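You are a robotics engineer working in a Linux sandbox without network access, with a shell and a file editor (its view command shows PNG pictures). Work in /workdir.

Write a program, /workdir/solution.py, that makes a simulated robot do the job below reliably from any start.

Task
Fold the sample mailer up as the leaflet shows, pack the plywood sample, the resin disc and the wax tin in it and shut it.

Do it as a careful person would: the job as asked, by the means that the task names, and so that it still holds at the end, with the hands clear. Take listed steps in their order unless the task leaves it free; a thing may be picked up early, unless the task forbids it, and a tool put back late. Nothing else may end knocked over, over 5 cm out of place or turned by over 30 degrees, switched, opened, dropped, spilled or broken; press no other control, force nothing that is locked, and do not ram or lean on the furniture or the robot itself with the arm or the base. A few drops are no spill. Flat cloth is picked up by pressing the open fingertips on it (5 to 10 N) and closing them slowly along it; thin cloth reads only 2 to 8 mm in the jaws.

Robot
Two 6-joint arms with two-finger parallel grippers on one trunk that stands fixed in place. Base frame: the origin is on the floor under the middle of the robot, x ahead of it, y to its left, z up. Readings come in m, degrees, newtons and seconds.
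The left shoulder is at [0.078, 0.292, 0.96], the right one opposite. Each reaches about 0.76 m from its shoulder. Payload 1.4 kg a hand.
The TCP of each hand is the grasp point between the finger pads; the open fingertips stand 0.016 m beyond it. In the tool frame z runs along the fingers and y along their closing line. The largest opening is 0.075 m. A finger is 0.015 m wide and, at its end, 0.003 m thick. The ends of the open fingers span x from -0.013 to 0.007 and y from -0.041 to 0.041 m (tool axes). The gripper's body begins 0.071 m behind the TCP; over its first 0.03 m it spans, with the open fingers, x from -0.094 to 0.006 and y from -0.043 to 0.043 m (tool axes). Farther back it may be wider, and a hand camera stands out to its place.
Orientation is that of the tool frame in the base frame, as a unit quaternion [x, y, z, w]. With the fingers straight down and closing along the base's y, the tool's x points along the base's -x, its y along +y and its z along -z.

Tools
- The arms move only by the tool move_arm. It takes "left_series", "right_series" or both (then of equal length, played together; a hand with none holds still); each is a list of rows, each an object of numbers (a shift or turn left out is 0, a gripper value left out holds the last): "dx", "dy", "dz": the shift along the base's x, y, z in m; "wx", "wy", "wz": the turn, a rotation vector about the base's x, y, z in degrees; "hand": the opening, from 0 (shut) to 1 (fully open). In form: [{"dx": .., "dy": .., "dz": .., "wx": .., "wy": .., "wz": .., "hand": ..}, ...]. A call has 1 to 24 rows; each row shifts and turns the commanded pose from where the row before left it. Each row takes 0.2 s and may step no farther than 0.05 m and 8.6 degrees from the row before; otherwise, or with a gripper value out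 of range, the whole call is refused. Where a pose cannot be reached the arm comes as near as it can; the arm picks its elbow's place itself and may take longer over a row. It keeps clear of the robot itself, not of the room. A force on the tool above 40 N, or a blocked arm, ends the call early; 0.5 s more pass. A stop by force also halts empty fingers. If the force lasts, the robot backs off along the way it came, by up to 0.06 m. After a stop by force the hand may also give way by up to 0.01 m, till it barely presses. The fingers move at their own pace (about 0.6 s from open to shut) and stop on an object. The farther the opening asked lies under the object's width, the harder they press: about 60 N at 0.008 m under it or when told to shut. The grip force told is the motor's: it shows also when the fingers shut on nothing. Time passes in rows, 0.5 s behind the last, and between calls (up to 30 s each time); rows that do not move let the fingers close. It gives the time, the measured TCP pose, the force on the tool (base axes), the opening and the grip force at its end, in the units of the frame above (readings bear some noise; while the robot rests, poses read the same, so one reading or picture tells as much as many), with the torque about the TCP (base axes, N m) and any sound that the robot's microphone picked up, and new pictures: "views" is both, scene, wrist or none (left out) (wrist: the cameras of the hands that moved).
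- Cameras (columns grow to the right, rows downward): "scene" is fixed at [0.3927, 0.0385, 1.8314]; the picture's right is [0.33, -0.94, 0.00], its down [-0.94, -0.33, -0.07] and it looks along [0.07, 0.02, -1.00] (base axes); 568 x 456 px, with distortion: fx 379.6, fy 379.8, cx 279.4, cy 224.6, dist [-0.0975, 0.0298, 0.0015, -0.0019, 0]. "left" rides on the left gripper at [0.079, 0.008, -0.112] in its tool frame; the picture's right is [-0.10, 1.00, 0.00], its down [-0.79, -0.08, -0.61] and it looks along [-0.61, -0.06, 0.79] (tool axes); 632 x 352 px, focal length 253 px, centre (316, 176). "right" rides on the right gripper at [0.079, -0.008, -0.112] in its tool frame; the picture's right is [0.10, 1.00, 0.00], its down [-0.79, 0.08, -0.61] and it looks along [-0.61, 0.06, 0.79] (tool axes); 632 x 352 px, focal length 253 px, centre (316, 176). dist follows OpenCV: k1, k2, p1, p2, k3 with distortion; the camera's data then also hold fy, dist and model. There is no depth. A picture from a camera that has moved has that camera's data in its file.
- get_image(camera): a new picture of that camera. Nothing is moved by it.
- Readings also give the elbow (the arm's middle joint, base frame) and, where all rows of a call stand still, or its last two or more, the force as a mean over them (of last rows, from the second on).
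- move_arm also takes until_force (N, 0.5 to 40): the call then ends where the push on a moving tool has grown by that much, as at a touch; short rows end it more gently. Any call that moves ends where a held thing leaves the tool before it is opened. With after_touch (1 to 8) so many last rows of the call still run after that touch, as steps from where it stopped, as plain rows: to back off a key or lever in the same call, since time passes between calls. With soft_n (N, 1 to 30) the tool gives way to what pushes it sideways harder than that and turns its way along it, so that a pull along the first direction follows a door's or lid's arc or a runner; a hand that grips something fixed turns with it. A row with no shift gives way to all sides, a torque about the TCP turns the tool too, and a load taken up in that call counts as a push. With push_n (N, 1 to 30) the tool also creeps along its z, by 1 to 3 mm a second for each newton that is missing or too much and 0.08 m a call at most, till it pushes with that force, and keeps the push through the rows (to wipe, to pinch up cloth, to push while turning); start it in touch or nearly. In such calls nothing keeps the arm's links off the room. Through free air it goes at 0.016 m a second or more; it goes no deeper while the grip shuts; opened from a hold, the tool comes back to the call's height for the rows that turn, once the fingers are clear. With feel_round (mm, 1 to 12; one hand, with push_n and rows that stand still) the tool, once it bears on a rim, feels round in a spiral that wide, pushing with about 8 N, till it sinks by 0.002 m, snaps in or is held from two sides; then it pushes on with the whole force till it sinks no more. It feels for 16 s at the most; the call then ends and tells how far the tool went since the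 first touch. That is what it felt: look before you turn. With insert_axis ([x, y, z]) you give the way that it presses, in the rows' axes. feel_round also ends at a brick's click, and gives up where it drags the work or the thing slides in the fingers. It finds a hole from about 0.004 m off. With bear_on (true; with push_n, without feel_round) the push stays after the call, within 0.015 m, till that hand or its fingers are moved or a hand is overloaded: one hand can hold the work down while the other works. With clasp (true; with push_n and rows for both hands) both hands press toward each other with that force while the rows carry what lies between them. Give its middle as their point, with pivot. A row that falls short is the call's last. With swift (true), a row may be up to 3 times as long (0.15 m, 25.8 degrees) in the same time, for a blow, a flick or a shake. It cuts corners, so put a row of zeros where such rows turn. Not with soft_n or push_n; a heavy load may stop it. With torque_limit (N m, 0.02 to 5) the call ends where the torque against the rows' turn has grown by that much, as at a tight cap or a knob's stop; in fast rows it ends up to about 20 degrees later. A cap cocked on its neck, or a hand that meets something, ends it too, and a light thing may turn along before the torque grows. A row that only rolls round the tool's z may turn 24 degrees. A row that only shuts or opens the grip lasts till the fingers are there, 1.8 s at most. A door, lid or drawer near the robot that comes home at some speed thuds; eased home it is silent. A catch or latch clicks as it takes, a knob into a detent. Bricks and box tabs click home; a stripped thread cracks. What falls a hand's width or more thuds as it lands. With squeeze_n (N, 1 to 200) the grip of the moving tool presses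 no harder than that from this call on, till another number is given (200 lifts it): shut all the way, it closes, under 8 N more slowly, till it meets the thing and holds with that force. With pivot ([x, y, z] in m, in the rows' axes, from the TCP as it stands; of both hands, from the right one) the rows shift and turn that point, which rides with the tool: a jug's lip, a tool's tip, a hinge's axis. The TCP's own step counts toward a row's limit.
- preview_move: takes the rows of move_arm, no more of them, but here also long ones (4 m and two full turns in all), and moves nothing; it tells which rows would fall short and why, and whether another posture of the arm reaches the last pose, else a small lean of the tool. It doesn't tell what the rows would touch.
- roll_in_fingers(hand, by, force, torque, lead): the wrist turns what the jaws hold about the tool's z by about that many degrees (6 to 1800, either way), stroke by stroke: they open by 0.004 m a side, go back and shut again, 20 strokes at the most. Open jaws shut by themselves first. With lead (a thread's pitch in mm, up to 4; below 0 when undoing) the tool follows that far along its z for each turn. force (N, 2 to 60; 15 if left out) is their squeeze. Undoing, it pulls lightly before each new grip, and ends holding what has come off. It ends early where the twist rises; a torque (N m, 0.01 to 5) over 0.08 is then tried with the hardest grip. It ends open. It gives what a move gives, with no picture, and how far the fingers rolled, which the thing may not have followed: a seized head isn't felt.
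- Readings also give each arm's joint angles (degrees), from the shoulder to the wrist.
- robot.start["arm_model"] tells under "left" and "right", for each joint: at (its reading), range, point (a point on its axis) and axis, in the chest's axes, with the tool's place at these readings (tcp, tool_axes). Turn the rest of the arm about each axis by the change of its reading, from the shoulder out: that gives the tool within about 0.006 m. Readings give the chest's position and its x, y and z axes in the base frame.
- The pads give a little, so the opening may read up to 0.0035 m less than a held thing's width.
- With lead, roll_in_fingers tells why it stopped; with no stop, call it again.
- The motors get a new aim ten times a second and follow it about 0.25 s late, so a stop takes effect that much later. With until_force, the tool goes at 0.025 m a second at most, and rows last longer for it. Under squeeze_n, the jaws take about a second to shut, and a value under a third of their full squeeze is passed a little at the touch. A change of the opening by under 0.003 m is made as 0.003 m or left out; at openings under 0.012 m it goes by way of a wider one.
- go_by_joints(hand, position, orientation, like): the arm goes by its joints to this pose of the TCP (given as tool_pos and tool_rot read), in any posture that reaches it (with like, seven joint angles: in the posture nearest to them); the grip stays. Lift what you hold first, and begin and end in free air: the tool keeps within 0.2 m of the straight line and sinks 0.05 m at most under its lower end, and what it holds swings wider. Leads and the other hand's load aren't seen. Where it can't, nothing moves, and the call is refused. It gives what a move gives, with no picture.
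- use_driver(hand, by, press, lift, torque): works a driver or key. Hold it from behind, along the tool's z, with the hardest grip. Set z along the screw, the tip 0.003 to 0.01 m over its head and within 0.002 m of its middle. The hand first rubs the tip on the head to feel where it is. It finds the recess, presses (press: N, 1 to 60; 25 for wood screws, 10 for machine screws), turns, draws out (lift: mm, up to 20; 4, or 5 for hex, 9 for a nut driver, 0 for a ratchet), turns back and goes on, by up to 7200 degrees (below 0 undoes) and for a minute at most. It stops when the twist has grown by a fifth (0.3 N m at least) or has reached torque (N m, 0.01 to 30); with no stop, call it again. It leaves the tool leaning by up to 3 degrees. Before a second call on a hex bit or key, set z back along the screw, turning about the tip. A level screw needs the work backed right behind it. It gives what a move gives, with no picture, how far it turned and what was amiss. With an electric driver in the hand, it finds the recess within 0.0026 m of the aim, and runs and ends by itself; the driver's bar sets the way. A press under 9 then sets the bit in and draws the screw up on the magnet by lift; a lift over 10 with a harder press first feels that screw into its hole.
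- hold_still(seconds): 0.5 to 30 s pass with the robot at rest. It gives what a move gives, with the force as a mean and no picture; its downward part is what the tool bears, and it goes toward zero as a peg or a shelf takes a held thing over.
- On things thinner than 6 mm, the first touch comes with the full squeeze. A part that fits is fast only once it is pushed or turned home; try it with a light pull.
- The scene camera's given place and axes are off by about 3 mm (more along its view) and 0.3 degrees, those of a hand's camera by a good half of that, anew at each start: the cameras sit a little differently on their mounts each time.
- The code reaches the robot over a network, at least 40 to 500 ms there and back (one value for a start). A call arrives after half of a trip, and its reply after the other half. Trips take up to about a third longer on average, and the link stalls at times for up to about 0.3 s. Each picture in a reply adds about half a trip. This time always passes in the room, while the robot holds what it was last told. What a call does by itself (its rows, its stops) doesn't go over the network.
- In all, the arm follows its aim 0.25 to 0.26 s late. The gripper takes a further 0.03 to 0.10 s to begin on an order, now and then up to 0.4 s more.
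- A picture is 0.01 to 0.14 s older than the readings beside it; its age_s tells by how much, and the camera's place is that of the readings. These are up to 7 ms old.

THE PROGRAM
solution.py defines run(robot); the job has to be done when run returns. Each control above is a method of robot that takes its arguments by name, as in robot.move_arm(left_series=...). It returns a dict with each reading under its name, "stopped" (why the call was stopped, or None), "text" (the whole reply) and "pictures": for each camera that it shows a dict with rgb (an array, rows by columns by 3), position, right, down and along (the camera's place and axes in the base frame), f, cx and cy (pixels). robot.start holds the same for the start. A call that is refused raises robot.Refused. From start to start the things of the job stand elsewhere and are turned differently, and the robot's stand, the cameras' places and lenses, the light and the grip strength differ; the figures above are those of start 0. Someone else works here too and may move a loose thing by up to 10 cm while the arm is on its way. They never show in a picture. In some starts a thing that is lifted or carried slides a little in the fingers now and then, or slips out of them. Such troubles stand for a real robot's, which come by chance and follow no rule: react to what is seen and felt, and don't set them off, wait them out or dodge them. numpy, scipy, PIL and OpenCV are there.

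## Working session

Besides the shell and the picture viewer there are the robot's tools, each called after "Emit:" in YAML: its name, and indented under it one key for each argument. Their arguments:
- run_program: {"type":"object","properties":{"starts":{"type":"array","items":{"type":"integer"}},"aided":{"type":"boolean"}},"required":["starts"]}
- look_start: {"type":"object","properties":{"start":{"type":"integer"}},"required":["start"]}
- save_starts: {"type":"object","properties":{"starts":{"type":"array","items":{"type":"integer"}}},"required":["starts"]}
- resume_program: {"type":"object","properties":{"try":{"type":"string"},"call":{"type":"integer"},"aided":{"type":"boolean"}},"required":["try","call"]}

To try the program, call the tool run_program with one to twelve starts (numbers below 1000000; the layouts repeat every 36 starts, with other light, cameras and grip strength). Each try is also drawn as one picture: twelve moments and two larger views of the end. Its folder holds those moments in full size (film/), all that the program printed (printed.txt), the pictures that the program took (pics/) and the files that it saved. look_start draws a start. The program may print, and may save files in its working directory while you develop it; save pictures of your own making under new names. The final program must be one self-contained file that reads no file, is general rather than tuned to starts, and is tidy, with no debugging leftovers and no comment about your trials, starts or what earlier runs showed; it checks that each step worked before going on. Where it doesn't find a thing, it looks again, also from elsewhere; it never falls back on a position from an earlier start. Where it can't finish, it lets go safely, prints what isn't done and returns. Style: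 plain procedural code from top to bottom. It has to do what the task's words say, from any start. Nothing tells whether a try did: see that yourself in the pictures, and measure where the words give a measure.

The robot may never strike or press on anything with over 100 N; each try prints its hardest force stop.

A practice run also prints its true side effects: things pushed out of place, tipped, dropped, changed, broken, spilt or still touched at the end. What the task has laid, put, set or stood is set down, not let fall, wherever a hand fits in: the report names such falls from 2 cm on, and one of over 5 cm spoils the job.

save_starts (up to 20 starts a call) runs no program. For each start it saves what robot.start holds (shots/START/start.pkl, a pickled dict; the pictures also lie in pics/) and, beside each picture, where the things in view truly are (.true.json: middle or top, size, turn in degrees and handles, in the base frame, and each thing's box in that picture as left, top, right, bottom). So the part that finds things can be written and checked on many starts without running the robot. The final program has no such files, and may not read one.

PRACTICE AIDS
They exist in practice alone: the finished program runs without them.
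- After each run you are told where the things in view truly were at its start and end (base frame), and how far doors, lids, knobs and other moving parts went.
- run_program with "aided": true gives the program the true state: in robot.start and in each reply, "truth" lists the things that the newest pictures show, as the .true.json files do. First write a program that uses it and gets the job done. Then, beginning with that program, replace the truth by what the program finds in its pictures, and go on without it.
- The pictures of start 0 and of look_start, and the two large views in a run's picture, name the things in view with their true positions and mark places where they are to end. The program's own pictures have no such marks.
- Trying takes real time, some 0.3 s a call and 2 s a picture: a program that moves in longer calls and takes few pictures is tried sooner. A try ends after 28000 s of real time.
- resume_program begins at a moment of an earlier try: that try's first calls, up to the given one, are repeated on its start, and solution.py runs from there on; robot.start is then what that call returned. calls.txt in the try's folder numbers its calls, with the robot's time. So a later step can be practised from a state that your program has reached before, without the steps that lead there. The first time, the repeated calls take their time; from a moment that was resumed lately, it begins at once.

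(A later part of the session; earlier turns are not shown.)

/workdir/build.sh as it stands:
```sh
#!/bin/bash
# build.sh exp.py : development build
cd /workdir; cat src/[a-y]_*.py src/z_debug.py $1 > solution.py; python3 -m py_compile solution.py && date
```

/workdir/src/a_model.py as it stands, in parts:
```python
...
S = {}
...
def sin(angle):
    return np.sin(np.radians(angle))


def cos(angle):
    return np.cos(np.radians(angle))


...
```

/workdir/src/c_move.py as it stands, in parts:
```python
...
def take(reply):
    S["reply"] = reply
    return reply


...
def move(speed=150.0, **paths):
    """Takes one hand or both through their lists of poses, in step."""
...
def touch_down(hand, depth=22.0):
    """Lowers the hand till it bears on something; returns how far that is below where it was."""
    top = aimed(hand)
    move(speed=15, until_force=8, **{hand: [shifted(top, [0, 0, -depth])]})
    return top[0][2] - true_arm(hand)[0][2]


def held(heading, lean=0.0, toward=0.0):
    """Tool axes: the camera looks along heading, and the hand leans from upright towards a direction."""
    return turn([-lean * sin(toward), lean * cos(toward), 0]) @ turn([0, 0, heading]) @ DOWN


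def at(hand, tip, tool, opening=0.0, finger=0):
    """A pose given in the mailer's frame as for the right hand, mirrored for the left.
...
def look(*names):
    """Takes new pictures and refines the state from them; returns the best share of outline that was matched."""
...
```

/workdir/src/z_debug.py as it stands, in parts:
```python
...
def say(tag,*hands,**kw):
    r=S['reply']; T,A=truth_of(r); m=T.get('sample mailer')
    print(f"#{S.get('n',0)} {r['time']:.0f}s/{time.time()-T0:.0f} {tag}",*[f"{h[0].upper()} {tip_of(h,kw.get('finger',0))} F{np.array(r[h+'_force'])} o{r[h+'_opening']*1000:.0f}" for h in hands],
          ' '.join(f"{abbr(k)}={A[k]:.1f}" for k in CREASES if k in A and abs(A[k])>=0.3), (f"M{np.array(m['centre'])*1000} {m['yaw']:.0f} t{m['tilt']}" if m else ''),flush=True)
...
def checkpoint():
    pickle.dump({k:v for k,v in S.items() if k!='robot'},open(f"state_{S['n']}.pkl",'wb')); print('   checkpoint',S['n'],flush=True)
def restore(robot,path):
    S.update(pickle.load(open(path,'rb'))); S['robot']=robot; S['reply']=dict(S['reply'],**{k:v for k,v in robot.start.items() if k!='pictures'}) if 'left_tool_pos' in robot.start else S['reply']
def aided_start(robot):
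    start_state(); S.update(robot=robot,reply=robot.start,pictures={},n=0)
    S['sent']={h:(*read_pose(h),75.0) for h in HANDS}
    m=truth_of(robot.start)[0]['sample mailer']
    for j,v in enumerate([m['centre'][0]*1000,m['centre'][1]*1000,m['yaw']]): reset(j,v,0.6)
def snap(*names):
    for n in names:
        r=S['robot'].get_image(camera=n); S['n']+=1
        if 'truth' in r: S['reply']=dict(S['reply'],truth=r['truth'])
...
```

Emit:
run_program:
  starts: [15]
  aided: true

```text
start 15: the program ran to its end; ended at 80 s after 57 calls; force stops 1, the hardest at 40 N; side effects: none; picture: runs/014_start15/film.png
truly, at the start (base frame, m): sample mailer middle [0.393, 0.075, 0.741], turned -89.0 degrees; plywood sample middle [0.452, -0.227, 0.749], turned -45.0 degrees; sample mailer inside top [0.397, 0.075, 0.743], turned -89.0 degrees; resin disc middle [0.531, -0.104, 0.748], turned 92.0 degrees; wax tin middle [0.273, 0.337, 0.749], turned 83.0 degrees; sample mailer right front ear middle [0.32, -0.041, 0.741], turned to -0.0 degrees (shut 90.0, open 0.0); sample mailer left front ear middle [0.318, 0.189, 0.741], turned to -0.0 degrees (shut 90.0, open 0.0); sample mailer left outer wall middle [0.392, 0.202, 0.741], turned to -0.0 degrees (shut 90.0, open 0.0); sample mailer right outer wall middle [0.394, -0.053, 0.741], turned to -0.0 degrees (shut 90.0, open 0.0); sample mailer right wall top middle [0.395, -0.085, 0.741], turned to -0.0 degrees (shut 90.0, open 0.0); sample mailer left wall top middle [0.392, 0.235, 0.741], turned to -0.0 degrees (shut 90.0, open 0.0); sample mailer right inner wall middle [0.395, -0.116, 0.741], turned to -0.0 degrees (shut 90.0, open 0.0); sample mailer front wall middle [0.318,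 0.074, 0.741], turned to 0.0 degrees (shut 90.0, open 0.0); sample mailer left inner wall middle [0.391, 0.266, 0.741], turned to -0.0 degrees (shut 90.0, open 0.0); sample mailer left back ear middle [0.466, 0.191, 0.741], turned to 0.0 degrees (shut 90.0, open 0.0); sample mailer back wall middle [0.469, 0.076, 0.741], turned to -0.0 degrees (shut 90.0, open 0.0)
truly, at the end (base frame, m): sample mailer middle [0.403, 0.066, 0.742], turned -89.0 degrees; plywood sample middle [0.452, -0.227, 0.749], turned -45.0 degrees; sample mailer inside top [0.407, 0.066, 0.743], turned -89.0 degrees; resin disc middle [0.531, -0.104, 0.748], turned 92.0 degrees; wax tin middle [0.273, 0.337, 0.749], turned 83.0 degrees; sample mailer back wall middle [0.478, 0.067, 0.741], turned to 0.0 degrees (shut 90.0, open 0.0); sample mailer front wall middle [0.327, 0.065, 0.742], turned to 0.1 degrees (shut 90.0, open 0.0); sample mailer right back ear middle [0.478, -0.048, 0.742], turned to 0.0 degrees (shut 90.0, open 0.0); sample mailer lid middle [0.552, 0.068, 0.742], turned to 0.0 degrees (shut 90.0, open 0.0); sample mailer left back ear middle [0.475, 0.182, 0.742], turned to 0.1 degrees (shut 90.0, open 0.0); sample mailer right outer wall middle [0.404, -0.062, 0.742], turned to 0.0 degrees (shut 90.0, open 0.0); sample mailer left outer wall middle [0.401, 0.193, 0.742], turned to 0.1 degrees (shut 90.0, open 0.0); sample mailer right inner wall middle [0.405, -0.126, 0.742], turned to 0.0 degrees (shut 90.0, open 0.0); sample mailer right wall top middle [0.404, -0.094, 0.742], turned to 0.0 degrees (shut 90.0, open 0.0); sample mailer right front ear middle [0.33, -0.05, 0.742], turned to 0.0 degrees (shut 90.0, open 0.0); sample mailer left front ear middle [0.327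, 0.18, 0.742], turned to 0.0 degrees (shut 90.0, open 0.0)
truly, parts that move: sample mailer right front ear turns from 90 (shut) to 0 (open) degrees: -0 at the start, -0 to -0 on the way, 0 at the end; sample mailer left front ear turns from 90 (shut) to 0 (open) degrees: -0 at the start, -0 to -0 on the way, 0 at the end; sample mailer left outer wall turns from 90 (shut) to 0 (open) degrees: -0 at the start, -0 to 0.2 on the way, 0.1 at the end; sample mailer right outer wall turns from 90 (shut) to 0 (open) degrees: -0 at the start, -0 to 0.4 on the way, 0 at the end; sample mailer right wall top turns from 90 (shut) to 0 (open) degrees: -0 at the start, -0 to -0 on the way, 0 at the end; sample mailer left wall top turns from 90 (shut) to 0 (open) degrees: -0 at the start, -0 to -0 on the way, 0 at the end; sample mailer right inner wall turns from 90 (shut) to 0 (open) degrees: -0 at the start, -0 to -0 on the way, 0 at the end; sample mailer front wall turns from 90 (shut) to 0 (open) degrees: 0 at the start, 0 to 0.1 on the way, 0.1 at the end
#11 14s/19 z 7.1 op 40 hand [29.9  2.4 -0.5] blank [ 1. 17.  0.] L [ 9.5 22.1  6.3] F[ 2.  -5.2  4.1] o40  M[394.  92. 741.] -90 t0
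#16 21s/29 z 5.9 op 40 hand [-26.3  -1.2   1.1] blank [  0. -14.   1.] L [-5.5 19.   5.9] F[-4.4  5.4  5. ] o40  M[394.  79. 742.] -90 t0
#21 28s/40 z 6.9 op 0 hand [23.2  3.7 -0.1] blank [ 2. 12.  0.] L [ 3.8 23.3  6. ] F[ 1.2 -5.5  6.4] o0  M[396.  90. 741.] -90 t0
#26 35s/51 z 8.0 op 30 hand [-24.6  -1.1  -0.3] blank [  0. -12.   0.] L [-5.3 18.6  7.1] F[-1.7  6.3 10.4] o30  M[396.  78. 741.] -90 t0
   !! 28 ['left hand out of reach, approached as far as the arm can: row 5 (row 5: the arm would meet the other arm; short by 0.004 m and 7.0 degrees)']
   !! 30 ['left hand out of reach, approached as far as the arm can: row 1 (row 1: the arm would meet the other arm; short by 0.003 m and 2.0 degrees)']
   !! 31 ['stopped in row 5 (left hand): the force on the tool passed its limit at 40 N (the readings are from after the stop); the commanded pose is now the measured one']
#31 42s/62 z -6.8 op 30 hand [ 3.1  0.5 -0.4] blank [1. 1. 0.] L [-14.8  19.2   6.9] F[ 0.8 -2.4  7.2] o30 RO=0.4 M[397.  79. 741.] -90 t0
#36 50s/72 z 7.2 op 0 hand [-36.1   1.5   1.4] blank [  4. -20.   0.] L [-12.3  21.4   7.2] F[-1.4  5.   2.8] o0  M[401.  59. 741.] -89 t0
#41 56s/82 z 9.3 op 0 hand [29.9  3.   0.4] blank [ 0. 13.  0.] L [ 9.5 22.6  8.8] F[ 3.  -4.   2.9] o0  M[401.  72. 741.] -89 t0
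#46 64s/93 z 7.2 op 20 hand [-30.    1.3   1.3] blank [  2. -16.   0.] L [-9.2 19.4  7.2] F[-2.8  4.5  4.9] o20  M[403.  57. 741.] -89 t0
#51 73s/110 z 7.4 op 40 hand [29.6 -0.8 -0.8] blank [-1. 17.  0.] L [ 8.7 22.1  6.5] F[ 3.5 -6.2  5.1] o40  M[402.  73. 741.] -89 t0
#56 79s/118 z 6.7 op 40 hand [-25.8  -1.4   0.3] blank [ 0. -8. -1.] L [-8.4 17.7  6.4] F[-5.9  6.2  2.2] o40  M[402.  66. 741.] -89 t0
```

```bash
cd /workdir
grep -v 'as much as' runs/013_start15/printed.txt | cut -c1-200 | sed -n 10,22p
```

```text
   est  [392.3  71.3 -52.7] 
{'left': (-190, 15), 'right': (130, -15)} 9 9
   !! 25 ["left hand out of reach, approached as far as the arm can: row 2 (row 2: the arm would meet the robot's body; short by 0.015 m and 0.0 degrees)"]
#29 38s/49 touched {'left': np.float64(11.907313672003738), 'right': np.float64(0.15863605928552715)} L [194.1  13.1  28.5] F[ 0.3  0.2 -0.7] o0 R [128.2 -14.8   2.4] F[1.4 0.1 1.6] o0 LT=0.4 RT=0.4 M
#30 39s/50 pressed L [190.6  13.1  32.3] F[ 0.5  0.9 -2.5] o0 R [129.8 -15.1   1.8] F[-1.4  0.1  4.1] o0 LT=0.4 RT=0.4 M[393.  72. 742.] -54 t0
#31 40s/52 slid [386.7  63.5 -59.5] L [183.9  25.4  30.2] F[-1.9 -0.6  0.9] o0 R [130.4 -17.1   1.3] F[3.9 3.2 3.7] o0 LT=0.4 RT=0.4 M[393.  72. 742.] -55 t0
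#32 41s/53 slid [381.1  55.7 -66.3] L [173.8  38.4  27.6] F[-1.8 -0.1  0.5] o0 R [130.1 -27.9   0.4] F[4.6 3.  6.7] o0 LT=0.4 RT=0.4 M[389.  68. 742.] -56 t0
#33 42s/55 slid [375.6  47.8 -73.2] L [161.3  52.1  24.2] F[-2.9  0.1  1.5] o0 R [128.1 -38.8  -0.3] F[5.4 2.5 9.5] o0 LT=0.4 RT=0.4 M[384.  65. 742.] -57 t0
#34 43s/56 slid [370.  40. -80.] L [146.3  63.3  22.4] F[-2.6  0.9  1.6] o0 R [124.6 -51.9  -1.2] F[5.6 2.6 8.4] o0 LT=0.4 RT=1.1 M[377.  61. 742.] -58 t0
#36 45s/59 end LT=0.4 RT=0.7 M[368.  53. 742.] -63 t0
   est  [367.9  54.1 -61.8] 
{'left': (-130, -15), 'right': (130, -15)} 9 9
#46 57s/74 touched {'left': np.float64(4.111770764692324), 'right': np.float64(-0.5892356246403097)} L [131.6 -13.5   5.9] F[-0.5  0.4  1.4] o0 R [128.9 -18.3   1.4] F[2.3 0.9 1.4] o0 LT=0.8 RT=0.7 M[
```

```bash
cd /workdir && cat > exp.py <<'E'
def scoop(hand, P, edge, f, reach):
    move(**{hand:[P(edge+10,45),P(edge+10,14)]}); look(hand)
    move(**{hand:[P(edge+10,12)]})
    z0=12-touch_down(hand); say(f'touch {z0:.1f}',hand,finger=f)
    move(speed=20,**{hand:[P(edge+10,z0-0.3),P(edge-7,z0-0.3)]}); say('push',hand,finger=f)
    move(speed=15,**{hand:[P(edge-7,z0+4),P(edge-7-50/reach,z0+10)]}); say('up',hand,finger=f)
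    return z0
def experiment(robot):
    aided_start(robot); S['edge']=190
    H=held(0,20,270); T=held(180,15,90); f=1 if (T@[0,1,0])[1]>0 else -1
    move(right=[at('right',(0,-60,130),H,0)],left=[at('left',(0,200,130),T,40)]); look('left','right')
    move(right=[at('right',(0,-30,50),H,0)],left=[at('left',(0,240,50),T,40)]); look('left','right')
    move(right=[at('right',(0,-30,14),H,0)]); z=14-touch_down('right'); move(right=[at('right',(0,-30,z-7),H)],speed=30); say(f'hold {z}','right')
    P=lambda y,z,T=T,op=40:at('left',(0,y,z),T,op,f)
    z0=scoop('left',P,246,f,200); checkpoint()
    arc=lambda a,r:P(46.5+r*cos(a),z0+r*sin(a))
    move(left=[arc(8,192),arc(14,188),arc(20,180)],speed=40); say('20','left',finger=f)
    for a in (30,45,60,75):
        move(left=[arc(a-7,178),arc(a,178)],speed=80); say(f'{a}','left',finger=f)
        if a>40: move(left=[arc(a-15,182),arc(a-30,186),arc(max(a-45,10),190)],speed=80); snap('scene'); say(f'  back','left',finger=f); move(left=[arc(a-30,182),arc(a-15,180)],speed=80)
    move(left=[arc(60,215),P(250,100)]); snap('scene'); say('free'); checkpoint()
    T=held(180,40,90)
    Q=lambda a,r=45:at('left',(0,46.5+r*cos(a)+4*sin(a),r*sin(a)),T,0)
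    move(left=[at('left',(0,220,30),T,0),Q(25,90),Q(45)]); say('Q45','left')
    for a in (75,90,105,120,135):
        move(left=[Q(a-15),Q(a)],speed=60); say(f'Q{a}','left')
        move(left=[Q(a-20),Q(a-45)],speed=60); snap('scene'); say(f'  back','left')
    take(robot.hold_still(seconds=5)); snap('scene','left'); say('wait')
E
./build.sh exp.py
```

```text
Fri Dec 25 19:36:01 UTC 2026
```

Emit:
run_program:
  starts: [14]
  aided: true

```text
start 14: the program ran to its end; ended at 79 s after 50 calls; force stops 0; side effects: sample box is still touched; picture: runs/015_start14/film.png
truly, at the start (base frame, m): sample mailer middle [0.392, 0.031, 0.741], turned -15.0 degrees; plywood sample middle [0.258, -0.121, 0.749], turned 162.0 degrees; sample mailer inside top [0.393, 0.035, 0.743], turned -15.0 degrees; resin disc middle [0.347, -0.128, 0.748], turned -135.0 degrees; wax tin middle [0.319, 0.36, 0.749], turned -34.0 degrees; sample mailer left lid wing middle [0.326, 0.203, 0.741], turned to 0.0 degrees (shut 90.0, open 0.0); sample mailer left back ear middle [0.3, 0.133, 0.741], turned to 0.0 degrees (shut 90.0, open 0.0); sample mailer lid middle [0.43, 0.176, 0.741], turned to -0.0 degrees (shut 90.0, open 0.0); sample mailer tuck flap middle [0.449, 0.244, 0.741], turned to -0.0 degrees (shut 90.0, open 0.0); sample mailer back wall middle [0.411, 0.104, 0.741], turned to -0.0 degrees (shut 90.0, open 0.0); sample mailer left outer wall middle [0.268, 0.065, 0.741], turned to -0.0 degrees (shut 90.0, open 0.0); sample mailer left wall top middle [0.237, 0.073, 0.741], turned to -0.0 degrees (shut 90.0, open 0.0); sample mailer left inner wall middle [0.207, 0.081, 0.741], turned to -0.0 degrees (shut 90.0, open 0.0); sample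 mailer left front ear middle [0.261, -0.01, 0.741], turned to -0.0 degrees (shut 90.0, open 0.0); sample mailer right lid wing middle [0.535, 0.147, 0.741], turned to 0.0 degrees (shut 90.0, open 0.0); sample mailer front wall middle [0.372, -0.041, 0.741], turned to 0.0 degrees (shut 90.0, open 0.0)
truly, at the end (base frame, m): sample mailer middle [0.391, 0.031, 0.742], turned -16.0 degrees; plywood sample middle [0.258, -0.121, 0.749], turned 162.0 degrees; sample mailer inside top [0.392, 0.035, 0.743], turned -16.0 degrees; resin disc middle [0.347, -0.128, 0.748], turned -135.0 degrees; wax tin middle [0.319, 0.36, 0.749], turned -34.0 degrees; sample mailer front wall middle [0.371, -0.041, 0.742], turned to 0.7 degrees (shut 90.0, open 0.0); sample mailer back wall middle [0.412, 0.104, 0.742], turned to -0.2 degrees (shut 90.0, open 0.0); sample mailer lid middle [0.431, 0.175, 0.748], turned to 8.2 degrees (shut 90.0, open 0.0); sample mailer right front ear middle [0.482, -0.071, 0.742], turned to 0.0 degrees (shut 90.0, open 0.0); sample mailer left front ear middle [0.261, -0.009, 0.742], turned to 0.0 degrees (shut 90.0, open 0.0); sample mailer right back ear middle [0.522, 0.072, 0.742], turned to -0.0 degrees (shut 90.0, open 0.0); sample mailer left back ear middle [0.3, 0.133, 0.742], turned to -0.0 degrees (shut 90.0, open 0.0); sample mailer right outer wall middle [0.514, -0.003, 0.742], turned to 0.1 degrees (shut 90.0, open 0.0); sample mailer left outer wall middle [0.269, 0.065, 0.742], turned to 0.0 degrees (shut 90.0, open 0.0); sample mailer right lid wing middle [0.535, 0.146, 0.748], turned to -0.0 degrees (shut 90.0, open 0.0); sample mailer left lid wing middle [0.327, 0.203, 0.748], turned to -0.0 degrees (shut 90.0, open 0.0)
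truly, parts that move: sample mailer left lid wing turns from 90 (shut) to 0 (open) degrees: 0 at the start, 0 to 0 on the way, -0 at the end; sample mailer left back ear turns from 90 (shut) to 0 (open) degrees: 0 at the start, 0 to 0 on the way, -0 at the end; sample mailer lid turns from 90 (shut) to 0 (open) degrees: -0 at the start, -0 to 14.8 on the way, 8.2 at the end; sample mailer tuck flap turns from 90 (shut) to 0 (open) degrees: -0 at the start, -0 to 6.4 on the way, 0.3 at the end; sample mailer back wall turns from 90 (shut) to 0 (open) degrees: -0 at the start, -1.1 to 12.5 on the way, -0.2 at the end; sample mailer left outer wall turns from 90 (shut) to 0 (open) degrees: -0 at the start, -0 to -0 on the way, 0 at the end; sample mailer left wall top turns from 90 (shut) to 0 (open) degrees: -0 at the start, -0 to -0 on the way, -0 at the end; sample mailer left inner wall turns from 90 (shut) to 0 (open) degrees: -0 at the start, -0 to -0 on the way, -0 at the end
.1 256.5   0.7] F[-3.5  0.7  2. ] o40  M[392.  31. 741.] -15 t0
#14 19s/32 push L [ -0.3 248.2   0.4] F[3.9 3.5 4.3] o40  M[392.  32. 741.] -15 t0
#15 20s/34 up L [ -0.4 243.4   7.6] F[ 0.6  2.1 -2.2] o40 back=1.1 lid=0.8 M[392.  32. 742.] -15 t0
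   checkpoint 15
#16 23s/39 20 L [ -1.5 232.5  58.4] F[ 1.   6.9 -0.1] o40 front=0.8 back=8.1 lid=9.1 flap=3.4 M[392.  31. 742.] -15 t1
#17 25s/42 30 L [ -2.4 219.7  86.2] F[ 2.3  4.7 -2.7] o40 front=0.8 back=12.5 lid=14.8 flap=6.4 M[392.  30. 742.] -16 t0
#18 26s/45 45 L [ -1.4 178.6 125.9] F[ 2.8 -1.   0.1] o40 front=0.8 back=-1.1 lid=7.9 flap=0.3 M[391.  30. 742.] -16 t0
#20 29s/51   back L [ -0.3 233.2  33.6] F[ 3.7 -1.2 -0.1] o40 front=0.8 back=-0.8 lid=8.2 flap=0.3 M[391.  30. 742.] -16 t0
#22 34s/57 60 L [  0.6 134.9 153. ] F[ 0.4  0.  -1.9] o40 front=0.8 back=-0.8 lid=8.2 M[391.  31. 742.] -16 t0
#24 37s/64   back L [  0.1 228.8  49.4] F[ 4.4  0.2 -0.5] o40 front=0.8 back=-0.7 lid=8.2 flap=0.3 M[391.  31. 742.] -16 t0
#26 42s/71 75 L [ -0.5  91.4 171.8] F[-7.6  2.9 -1.7] o40 front=0.8 back=-0.7 lid=8.2 M[391.  31. 742.] -16 t0
#28 45s/78   back L [ -0.1 210.9  96.4] F[-1.   0.3  0.7] o40 front=0.8 back=-0.7 lid=8.2 flap=0.3 M[391.  31. 742.] -16 t0
#31 50s/87 free front=0.8 back=-0.7 lid=8.2 flap=0.3 M[391.  31. 742.] -16 t0
   checkpoint 31
#32 53s/91 Q45 L [-0.7 80.6 31.1] F[-1.7  1.   1.8] o0 front=0.8 lid=8.2 flap=0.3 M[391.  31. 742.] -16 t0
#33 54s/93 Q75 L [-0.2 61.6 42.9] F[ 2.9 -0.1 -0.4] o0 front=0.8 lid=8.2 M[391.  31. 742.] -16 t0
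#35 56s/97   back L [-0.5 86.1 22.7] F[-3.5 -0.3  2.5] o0 front=0.7 lid=8.2 flap=0.3 M[391.  31. 742.] -16 t0
#36 58s/99 Q90 L [ 0.5 50.8 44. ] F[ 4.  -0.6 -1.7] o0 front=0.7 lid=8.2 M[391.  31. 742.] -16 t0
#38 60s/103   back L [ 0.1 80.3 31.4] F[-3.  -0.2  0.8] o0 front=0.7 lid=8.2 flap=0.3 M[391.  31. 742.] -16 t0
#39 62s/106 Q105 L [ 0.5 38.  42.5] F[ 2.8 -0.9 -2. ] o0 front=0.7 lid=8.2 M[391.  31. 742.] -16 t0
#41 64s/109   back L [-0.2 71.6 38.6] F[-3.3  1.6 -0.4] o0 front=0.7 lid=8.2 M[391.  31. 742.] -16 t0
#42 66s/112 Q120 L [ 0.  27.3 39.6] F[ 5.1 -0.3 -1.1] o0 front=0.7 lid=8.2 M[391.  31. 742.] -16 t0
#44 68s/116   back L [ 0.1 61.9 43.6] F[-3.2  0.   1. ] o0 front=0.7 lid=8.2 M[391.  31. 742.] -16 t0
#45 70s/119 Q135 L [-0.2 17.  32.3] F[1.9 0.2 1.6] o0 front=0.7 lid=8.2 M[391.  31. 742.] -16 t0
#47 72s/123   back L [-0.5 50.7 43.7] F[-2.6 -0.4 -0.4] o0 front=0.7 lid=8.2 M[391.  31. 742.] -16 t0
#50 78s/132 wait front=0.7 lid=8.2 M[391.  31. 742.] -16 t0
```

```bash
cd /workdir
cat > exp.py <<'E'
def experiment(robot):
    restore(robot,'/workdir/runs/015_start14/state_31.pkl')
    T=held(180,40,90)
    Q=lambda a,r=45:at('left',(0,46.5+r*cos(a)+4*sin(a),r*sin(a)),T,0)
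    A=lambda y,z:at('left',(0,y,z),T,0)
    move(left=[A(275,60),A(265,8)]); say('ready','left')
    for y,z in ((235,8),(200,14),(170,20),(140,25),(110,30)):
        move(left=[A(y,z)],speed=60); say(f'{y}','left')
    for a in (60,75,90,105,120,135):
        move(left=[Q(a-15),Q(a)],speed=60); say(f'Q{a}','left')
        move(left=[Q(a-20),Q(a-40,50)],speed=60); snap('scene'); say(f'  back','left')
    take(robot.hold_still(seconds=5)); snap('scene','left'); say('wait')
    take(robot.hold_still(seconds=20)); snap('scene','left'); say('wait'); checkpoint()
E
./build.sh exp.py
```

```text
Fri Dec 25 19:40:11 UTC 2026
```

Emit:
resume_program:
  try: "015_start14"
  call: 31
  aided: true

```text
start 14: the program ran to its end; ended at 113 s after 30 calls; force stops 0; side effects: sample box lid is still touched; sample box flap is still touched; picture: runs/016_start14/film.png
truly, at the start (base frame, m): sample mailer middle [0.392, 0.031, 0.741], turned -15.0 degrees; plywood sample middle [0.258, -0.121, 0.749], turned 162.0 degrees; sample mailer inside top [0.393, 0.035, 0.743], turned -15.0 degrees; resin disc middle [0.347, -0.128, 0.748], turned -135.0 degrees; wax tin middle [0.319, 0.36, 0.749], turned -34.0 degrees; sample mailer left lid wing middle [0.326, 0.203, 0.741], turned to 0.0 degrees (shut 90.0, open 0.0); sample mailer left back ear middle [0.3, 0.133, 0.741], turned to 0.0 degrees (shut 90.0, open 0.0); sample mailer lid middle [0.43, 0.176, 0.741], turned to -0.0 degrees (shut 90.0, open 0.0); sample mailer tuck flap middle [0.449, 0.244, 0.741], turned to -0.0 degrees (shut 90.0, open 0.0); sample mailer back wall middle [0.411, 0.104, 0.741], turned to -0.0 degrees (shut 90.0, open 0.0); sample mailer left outer wall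 middle [0.268, 0.065, 0.741], turned to -0.0 degrees (shut 90.0, open 0.0); sample mailer left wall top middle [0.237, 0.073, 0.741], turned to -0.0 degrees (shut 90.0, open 0.0); sample mailer left inner wall middle [0.207, 0.081, 0.741], turned to -0.0 degrees (shut 90.0, open 0.0); sample mailer left front ear middle [0.261, -0.01, 0.741], turned to -0.0 degrees (shut 90.0, open 0.0); sample mailer right lid wing middle [0.535, 0.147, 0.741], turned to 0.0 degrees (shut 90.0, open 0.0); sample mailer front wall middle [0.372, -0.041, 0.741], turned to 0.0 degrees (shut 90.0, open 0.0)
truly, at the end (base frame, m): sample mailer middle [0.329, -0.12, 0.741], turned -22.0 degrees; plywood sample middle [0.218, -0.225, 0.749], turned 158.0 degrees; sample mailer inside top [0.331, -0.116, 0.743], turned -22.0 degrees; resin disc middle [0.29, -0.24, 0.748], turned -141.0 degrees; wax tin middle [0.319, 0.36, 0.749], turned -34.0 degrees; sample mailer tuck flap middle [0.41, 0.076, 0.782], turned to 4.4 degrees (shut 90.0, open 0.0); sample mailer back wall middle [0.358, -0.05, 0.741], turned to -0.1 degrees (shut 90.0, open 0.0); sample mailer lid middle [0.385, 0.016, 0.757], turned to 20.0 degrees (shut 90.0, open 0.0); sample mailer right lid wing middle [0.485, -0.026, 0.757], turned to -0.0 degrees (shut 90.0, open 0.0); sample mailer right back ear middle [0.464, -0.095, 0.742], turned to 1.0 degrees (shut 90.0, open 0.0); sample mailer left lid wing middle [0.285, 0.057, 0.757], turned to -0.0 degrees (shut 90.0, open 0.0); sample mailer left back ear middle [0.251, -0.008, 0.742], turned to 0.9 degrees (shut 90.0, open 0.0); sample mailer right outer wall middle [0.447, -0.168, 0.742], turned to 0.1 degrees (shut 90.0, open 0.0); sample mailer left outer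 wall middle [0.211, -0.071, 0.742], turned to 0.0 degrees (shut 90.0, open 0.0); sample mailer front wall middle [0.3, -0.189, 0.742], turned to 0.3 degrees (shut 90.0, open 0.0); sample mailer right wall top middle [0.477, -0.181, 0.742], turned to -0.1 degrees (shut 90.0, open 0.0)
truly, parts that move: sample mailer left lid wing turns from 90 (shut) to 0 (open) degrees: 0 at the start, 0 to 0 on the way, -0 at the end; sample mailer left back ear turns from 90 (shut) to 0 (open) degrees: 0 at the start, 0 to 0.9 on the way, 0.9 at the end; sample mailer lid turns from 90 (shut) to 0 (open) degrees: -0 at the start, -0 to 21.3 on the way, 20 at the end; sample mailer tuck flap turns from 90 (shut) to 0 (open) degrees: -0 at the start, -1.8 to 6.4 on the way, 4.4 at the end; sample mailer back wall turns from 90 (shut) to 0 (open) degrees: -0 at the start, -1.1 to 12.5 on the way, -0.1 at the end; sample mailer left outer wall turns from 90 (shut) to 0 (open) degrees: -0 at the start, -0 to 0.2 on the way, 0 at the end; sample mailer left wall top turns from 90 (shut) to 0 (open) degrees: -0 at the start, -0.1 to -0 on the way, -0.1 at the end; sample mailer left inner wall turns from 90 (shut) to 0 (open) degrees: -0 at the start, -0 to -0 on the way, -0 at the end
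 52s/83 ready L [ -0.8 264.2   8.7] F[ 2.3  0.8 -0.7] o0 front=0.8 back=-0.6 lid=8.2 flap=0.3 M[391.  31. 742.] -16 t0
#33 54s/85 235 L [  0.6 238.4   5.3] F[2.1 3.3 0.1] o0 front=0.8 back=-0.6 lid=7.6 M[391.  31. 742.] -16 t0
#34 56s/88 200 L [ -6.  220.9   2.3] F[ 5.5  9.3 -0.1] o0 front=0.8 lid=7.1 flap=-1.8 RBE=0.3 M[386.  17. 741.] -17 t0
#35 57s/92 170 L [ -3.2 186.4  10.8] F[-3.9  6.6  3.5] o0 front=0.6 lid=11.4 flap=-1.3 LFE=0.4 LBE=0.7 RFE=0.5 RBE=0.5 M[376. -13. 742.] -18 t0
#36 58s/95 140 L [ -3.3 159.   14.1] F[ 5.2  8.5 -0.4] o0 front=0.4 lid=12.6 flap=-0.8 LBE=0.7 RFE=0.5 RBE=0.6 M[368. -37. 741.] -18 t0
#37 60s/98 110 L [ -2.9 131.3  18. ] F[ 1.9 11.8  2.3] o0 front=0.3 lid=14.4 flap=-0.3 LBE=0.8 RBE=0.7 M[360. -62. 742.] -18 t0
#38 62s/102 Q60 L [-4.4 98.4 24.6] F[ 6.7 11.4  2. ] o0 front=0.3 lid=17.2 flap=0.4 LBE=0.9 RBE=1.0 M[350. -89. 742.] -19 t0
#40 63s/107   back L [-1.6 96.8 15.5] F[-4.1  0.2  2.1] o0 front=0.3 lid=13.1 flap=0.7 LBE=0.9 RBE=1.0 M[348. -98. 741.] -19 t0
#41 66s/110 Q75 L [-1.1 79.7 35.1] F[ 5.7 10.8  1.7] o0 front=0.3 lid=20.9 flap=2.6 LBE=0.9 RBE=1.0 M[ 346. -104.  742.] -19 t0
#43 67s/114   back L [-0.8 91.7 26.4] F[-5.   0.   1.7] o0 front=0.3 lid=15.3 flap=2.0 LBE=0.9 RBE=1.0 M[ 346. -104.  742.] -19 t0
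#44 70s/117 Q90 L [-0.9 77.  31.3] F[ 8.3 15.1  2. ] o0 front=0.3 lid=17.3 flap=2.1 LBE=0.9 RBE=1.0 M[ 342. -110.  742.] -19 t0
#46 71s/120   back L [-0.5 84.6 35.9] F[-4.1  0.7  0.2] o0 front=0.3 lid=19.0 flap=2.0 LBE=0.9 RBE=1.0 M[ 343. -106.  742.] -19 t0
#47 73s/123 Q105 L [-0.3 73.  26.6] F[ 3.7 17.6  4. ] o0 front=0.3 lid=15.2 flap=2.1 LBE=0.9 RBE=1.0 M[ 339. -114.  742.] -19 t0
#49 75s/127   back L [ 0.3 76.7 41.5] F[-3.4  1.2 -0.1] o0 front=0.3 lid=21.2 flap=2.9 LBE=0.9 RBE=1.0 M[ 340. -110.  742.] -20 t0
#50 77s/130 Q120 L [-3.  68.8 19.4] F[ 4.3 21.6  5.3] o0 front=0.3 lid=12.2 flap=2.9 LBE=0.9 RBE=1.0 M[ 333. -117.  742.] -21 t0
#52 79s/134   back L [-1.5 66.7 42.5] F[ 4.8  2.  -3.2] o0 front=0.3 lid=21.3 flap=3.9 LBE=0.9 RBE=1.0 M[ 333. -117.  742.] -21 t0
#53 81s/137 Q135 L [-5.4 65.7  8.2] F[ 7.1 22.4  4. ] o0 front=0.3 lid=9.0 flap=3.4 LBE=0.9 RBE=1.0 M[ 329. -120.  745.] -22 t2
#55 83s/141   back L [-3.7 62.8 37.4] F[ 3.2  5.8 -0.5] o0 front=0.3 lid=18.9 flap=4.3 LBE=0.9 RBE=1.0 M[ 329. -120.  742.] -22 t0
#58 89s/153 wait front=0.3 lid=19.2 flap=4.3 LBE=0.9 RBE=1.0 M[ 329. -120.  742.] -22 t0
#61 111s/185 wait front=0.3 lid=20.0 flap=4.4 LBE=0.9 RBE=1.0 M[ 329. -120.  741.] -22 t0
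   checkpoint 61
```

```bash
cd /workdir
cat > exp.py <<'E'
def experiment(robot):
    aided_start(robot); S['edge']=190
    H=held(180,15,90); T=held(0,15,270); f=1 if (T@[0,1,0])[1]<0 else -1
    move(left=[at('left',(0,90,130),H,0)],right=[at('right',(30,-120,130),T,40)]); look('left','right')
    move(left=[at('left',(-30,45,50),H,0)],right=[at('right',(30,-114,50),T,40)]); look('left','right')
    move(left=[at('left',(-30,35,14),H,0)]); z=14-touch_down('left')
    for d in (4,8,12): move(left=[at('left',(-30,35,z-d),H)],speed=30); say(f'hold {z-d:.1f}','left')
    P=lambda r,z:at('right',(30,-46.5-r,z),T,40,f)
    move(right=[P(67,14)]); look('right'); move(right=[P(67,12)])
    z0=12-touch_down('right'); say(f'touch {z0:.1f}','right',finger=f)
    move(speed=20,right=[P(67,z0),P(51,z0)]); say('push','right',finger=f)
    arc=lambda a,r:P(r*cos(a),z0+r*sin(a))
    move(speed=15,right=[arc(5,51),arc(10,52)]); say('10','right',finger=f)
    move(speed=30,right=[arc(18,52),arc(25,52)]); say('25','right',finger=f)
    move(speed=30,right=[arc(20,66)]); snap('right'); say('free','right',finger=f); checkpoint()
    move(right=[P(66,z0+4),P(50,z0+4)],speed=40); say('under','right',finger=f)
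    for a in (35,55,75,95,110,125,140):
        move(right=[arc(a-20,47),arc(a-10,47),arc(a,47)],speed=50); say(f'{a}','right',finger=f)
        move(right=[arc(a-15,47),arc(a-30,47),arc(max(5,a-45),49)],speed=50); say(f'  back','right',finger=f)
    take(robot.hold_still(seconds=5)); snap('right'); say('wait')
    take(robot.hold_still(seconds=20)); snap('right'); say('wait'); checkpoint()
E
./build.sh exp.py
```

```text
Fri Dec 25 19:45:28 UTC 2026
```

Emit:
run_program:
  starts: [14]
  aided: true

```text
start 14: the program ran to its end; ended at 84 s after 39 calls; force stops 0; side effects: sample box is still touched; picture: runs/017_start14/film.png
truly, at the start (base frame, m): sample mailer middle [0.392, 0.031, 0.741], turned -15.0 degrees; plywood sample middle [0.258, -0.121, 0.749], turned 162.0 degrees; sample mailer inside top [0.393, 0.035, 0.743], turned -15.0 degrees; resin disc middle [0.347, -0.128, 0.748], turned -135.0 degrees; wax tin middle [0.319, 0.36, 0.749], turned -34.0 degrees; sample mailer left lid wing middle [0.326, 0.203, 0.741], turned to 0.0 degrees (shut 90.0, open 0.0); sample mailer left back ear middle [0.3, 0.133, 0.741], turned to 0.0 degrees (shut 90.0, open 0.0); sample mailer lid middle [0.43, 0.176, 0.741], turned to -0.0 degrees (shut 90.0, open 0.0); sample mailer tuck flap middle [0.449, 0.244, 0.741], turned to -0.0 degrees (shut 90.0, open 0.0); sample mailer back wall middle [0.411, 0.104, 0.741], turned to -0.0 degrees (shut 90.0, open 0.0); sample mailer left outer wall middle [0.268, 0.065, 0.741], turned to -0.0 degrees (shut 90.0, open 0.0); sample mailer left wall top middle [0.237, 0.073, 0.741], turned to -0.0 degrees (shut 90.0, open 0.0); sample mailer left inner wall middle [0.207, 0.081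, 0.741], turned to -0.0 degrees (shut 90.0, open 0.0); sample mailer left front ear middle [0.261, -0.01, 0.741], turned to -0.0 degrees (shut 90.0, open 0.0); sample mailer right lid wing middle [0.535, 0.147, 0.741], turned to 0.0 degrees (shut 90.0, open 0.0); sample mailer front wall middle [0.372, -0.041, 0.741], turned to 0.0 degrees (shut 90.0, open 0.0)
truly, at the end (base frame, m): sample mailer middle [0.391, 0.031, 0.741], turned -15.0 degrees; plywood sample middle [0.258, -0.121, 0.749], turned 162.0 degrees; sample mailer inside top [0.392, 0.035, 0.743], turned -15.0 degrees; resin disc middle [0.347, -0.128, 0.748], turned -135.0 degrees; sample mailer back wall middle [0.411, 0.104, 0.741], turned to 0.0 degrees (shut 90.0, open 0.0); sample mailer front wall middle [0.372, -0.042, 0.742], turned to 0.0 degrees (shut 90.0, open 0.0); sample mailer right back ear middle [0.522, 0.072, 0.742], turned to 0.0 degrees (shut 90.0, open 0.0); sample mailer right outer wall middle [0.514, -0.002, 0.742], turned to 0.0 degrees (shut 90.0, open 0.0); sample mailer lid middle [0.43, 0.175, 0.742], turned to -0.0 degrees (shut 90.0, open 0.0); sample mailer right front ear middle [0.483, -0.07, 0.742], turned to 0.0 degrees (shut 90.0, open 0.0); sample mailer right lid wing middle [0.534, 0.147, 0.742], turned to 0.0 degrees (shut 90.0, open 0.0); sample mailer right wall top middle [0.546, -0.011, 0.742], turned to -0.0 degrees (shut 90.0, open 0.0); sample mailer left back ear middle [0.3, 0.132, 0.742], turned to 0.0 degrees (shut 90.0, open 0.0); sample mailer left front ear middle [0.261, -0.01, 0.742], turned to -0.0 degrees (shut 90.0, open 0.0); sample mailer right inner wall middle [0.576, -0.019, 0.742], turned to -0.0 degrees (shut 90.0, open 0.0);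 sample mailer left outer wall middle [0.268, 0.064, 0.742], turned to 0.0 degrees (shut 90.0, open 0.0)
truly, parts that move: sample mailer left lid wing turns from 90 (shut) to 0 (open) degrees: 0 at the start, 0 to 0 on the way, 0 at the end; sample mailer left back ear turns from 90 (shut) to 0 (open) degrees: 0 at the start, 0 to 0 on the way, 0 at the end; sample mailer lid turns from 90 (shut) to 0 (open) degrees: -0 at the start, -0 to -0 on the way, -0 at the end; sample mailer tuck flap turns from 90 (shut) to 0 (open) degrees: -0 at the start, -0 to -0 on the way, -0 at the end; sample mailer back wall turns from 90 (shut) to 0 (open) degrees: -0 at the start, -0 to -0 on the way, 0 at the end; sample mailer left outer wall turns from 90 (shut) to 0 (open) degrees: -0 at the start, -0 to -0 on the way, 0 at the end; sample mailer left wall top turns from 90 (shut) to 0 (open) degrees: -0 at the start, -0 to -0 on the way, -0 at the end; sample mailer left inner wall turns from 90 (shut) to 0 (open) degrees: -0 at the start, -0 to -0 on the way, -0 at the end
#9 11s/13 hold -1.1 L [-29.5  35.8   1.8] F[-4.5  3.7  5.9] o0  M[392.  31. 741.] -15 t0
#10 12s/16 hold -5.1 L [-29.1  35.2   1. ] F[ 4.3 -0.3 11.5] o0  M[392.  31. 741.] -15 t0
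#11 13s/18 hold -9.1 L [-28.8  35.4   0.2] F[-1.6  4.  14.9] o0  M[392.  31. 741.] -15 t0
#15 18s/27 touch -2.1 R [  28.9 -113.6   -2.2] F[ 0.7 -0.5  1. ] o40  M[392.  31. 741.] -15 t0
#16 20s/30 push R [  30.8 -101.1   -2.3] F[-1.8 -1.6  0.9] o40  M[391.  31. 741.] -15 t0
#17 22s/32 10 R [ 31.6 -99.8   3.6] F[ 0.6 -0.3 -1.8] o40  M[391.  31. 741.] -15 t0
#18 24s/36 25 R [ 30.6 -94.8  17.9] F[ 0.7  0.4 -0.8] o40  M[391.  31. 741.] -15 t0
#20 25s/39 free R [  30.2 -109.    18. ] F[ 3.4  1.8 -1. ] o40  M[391.  31. 741.] -15 t0
   checkpoint 20
#21 28s/42 under R [ 31.  -97.6   1. ] F[-2.9 -1.5  1.4] o40  M[391.  31. 741.] -15 t0
#22 29s/45 35 R [ 30.  -86.8  22.6] F[-0.5 -0.9 -1.4] o40  M[391.  31. 741.] -15 t0
#23 31s/48   back R [ 29.8 -95.7   1.4] F[ 1.9  1.7 -1.3] o40  M[391.  31. 741.] -15 t0
#24 33s/51 55 R [ 30.1 -73.6  35.3] F[-2.1 -1.1  0.3] o40  M[391.  31. 741.] -15 t0
#25 35s/55   back R [ 30.6 -95.2   5.9] F[ 3.   0.6 -0.5] o40  M[391.  31. 741.] -15 t0
#26 37s/57 75 R [ 30.  -59.7  42.1] F[-2.5 -1.6  0.4] o40  M[391.  31. 741.] -15 t0
#27 39s/61   back R [ 31.1 -89.8  20.8] F[0.5 0.  0.6] o40  M[391.  31. 741.] -15 t0
#28 41s/64 95 R [ 31.  -42.8  43.9] F[-4.1 -2.8  1.1] o40  M[391.  31. 741.] -15 t0
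#29 44s/67   back R [ 30.  -79.5  32.7] F[ 2.2  2.2 -0.7] o40  M[391.  31. 741.] -15 t0
#30 46s/70 110 R [ 30.7 -31.1  41. ] F[-6.1 -4.6  0.7] o40  M[391.  31. 741.] -15 t0
#31 48s/74   back R [ 29.9 -67.5  39.9] F[ 3.7  2.4 -1.3] o40  M[391.  31. 741.] -15 t0
#32 50s/78 125 R [ 31.2 -19.   36.2] F[-6.6 -4.9  0.8] o40  M[391.  31. 741.] -15 t0
#33 52s/81   back R [ 30.4 -55.4  43.5] F[ 5.1  3.4 -1.5] o40  M[391.  31. 741.] -15 t0
#34 54s/85 140 R [ 30.3 -15.9  30.5] F[-5.7 -5.2  2.9] o40  M[391.  31. 741.] -15 t0
#35 56s/88   back R [ 30.6 -44.5  45.7] F[ 5.4  2.4 -1.7] o40  M[391.  31. 741.] -15 t0
#37 62s/97 wait  M[391.  31. 741.] -15 t0
#39 83s/130 wait  M[391.  31. 741.] -15 t0
   checkpoint 39
```

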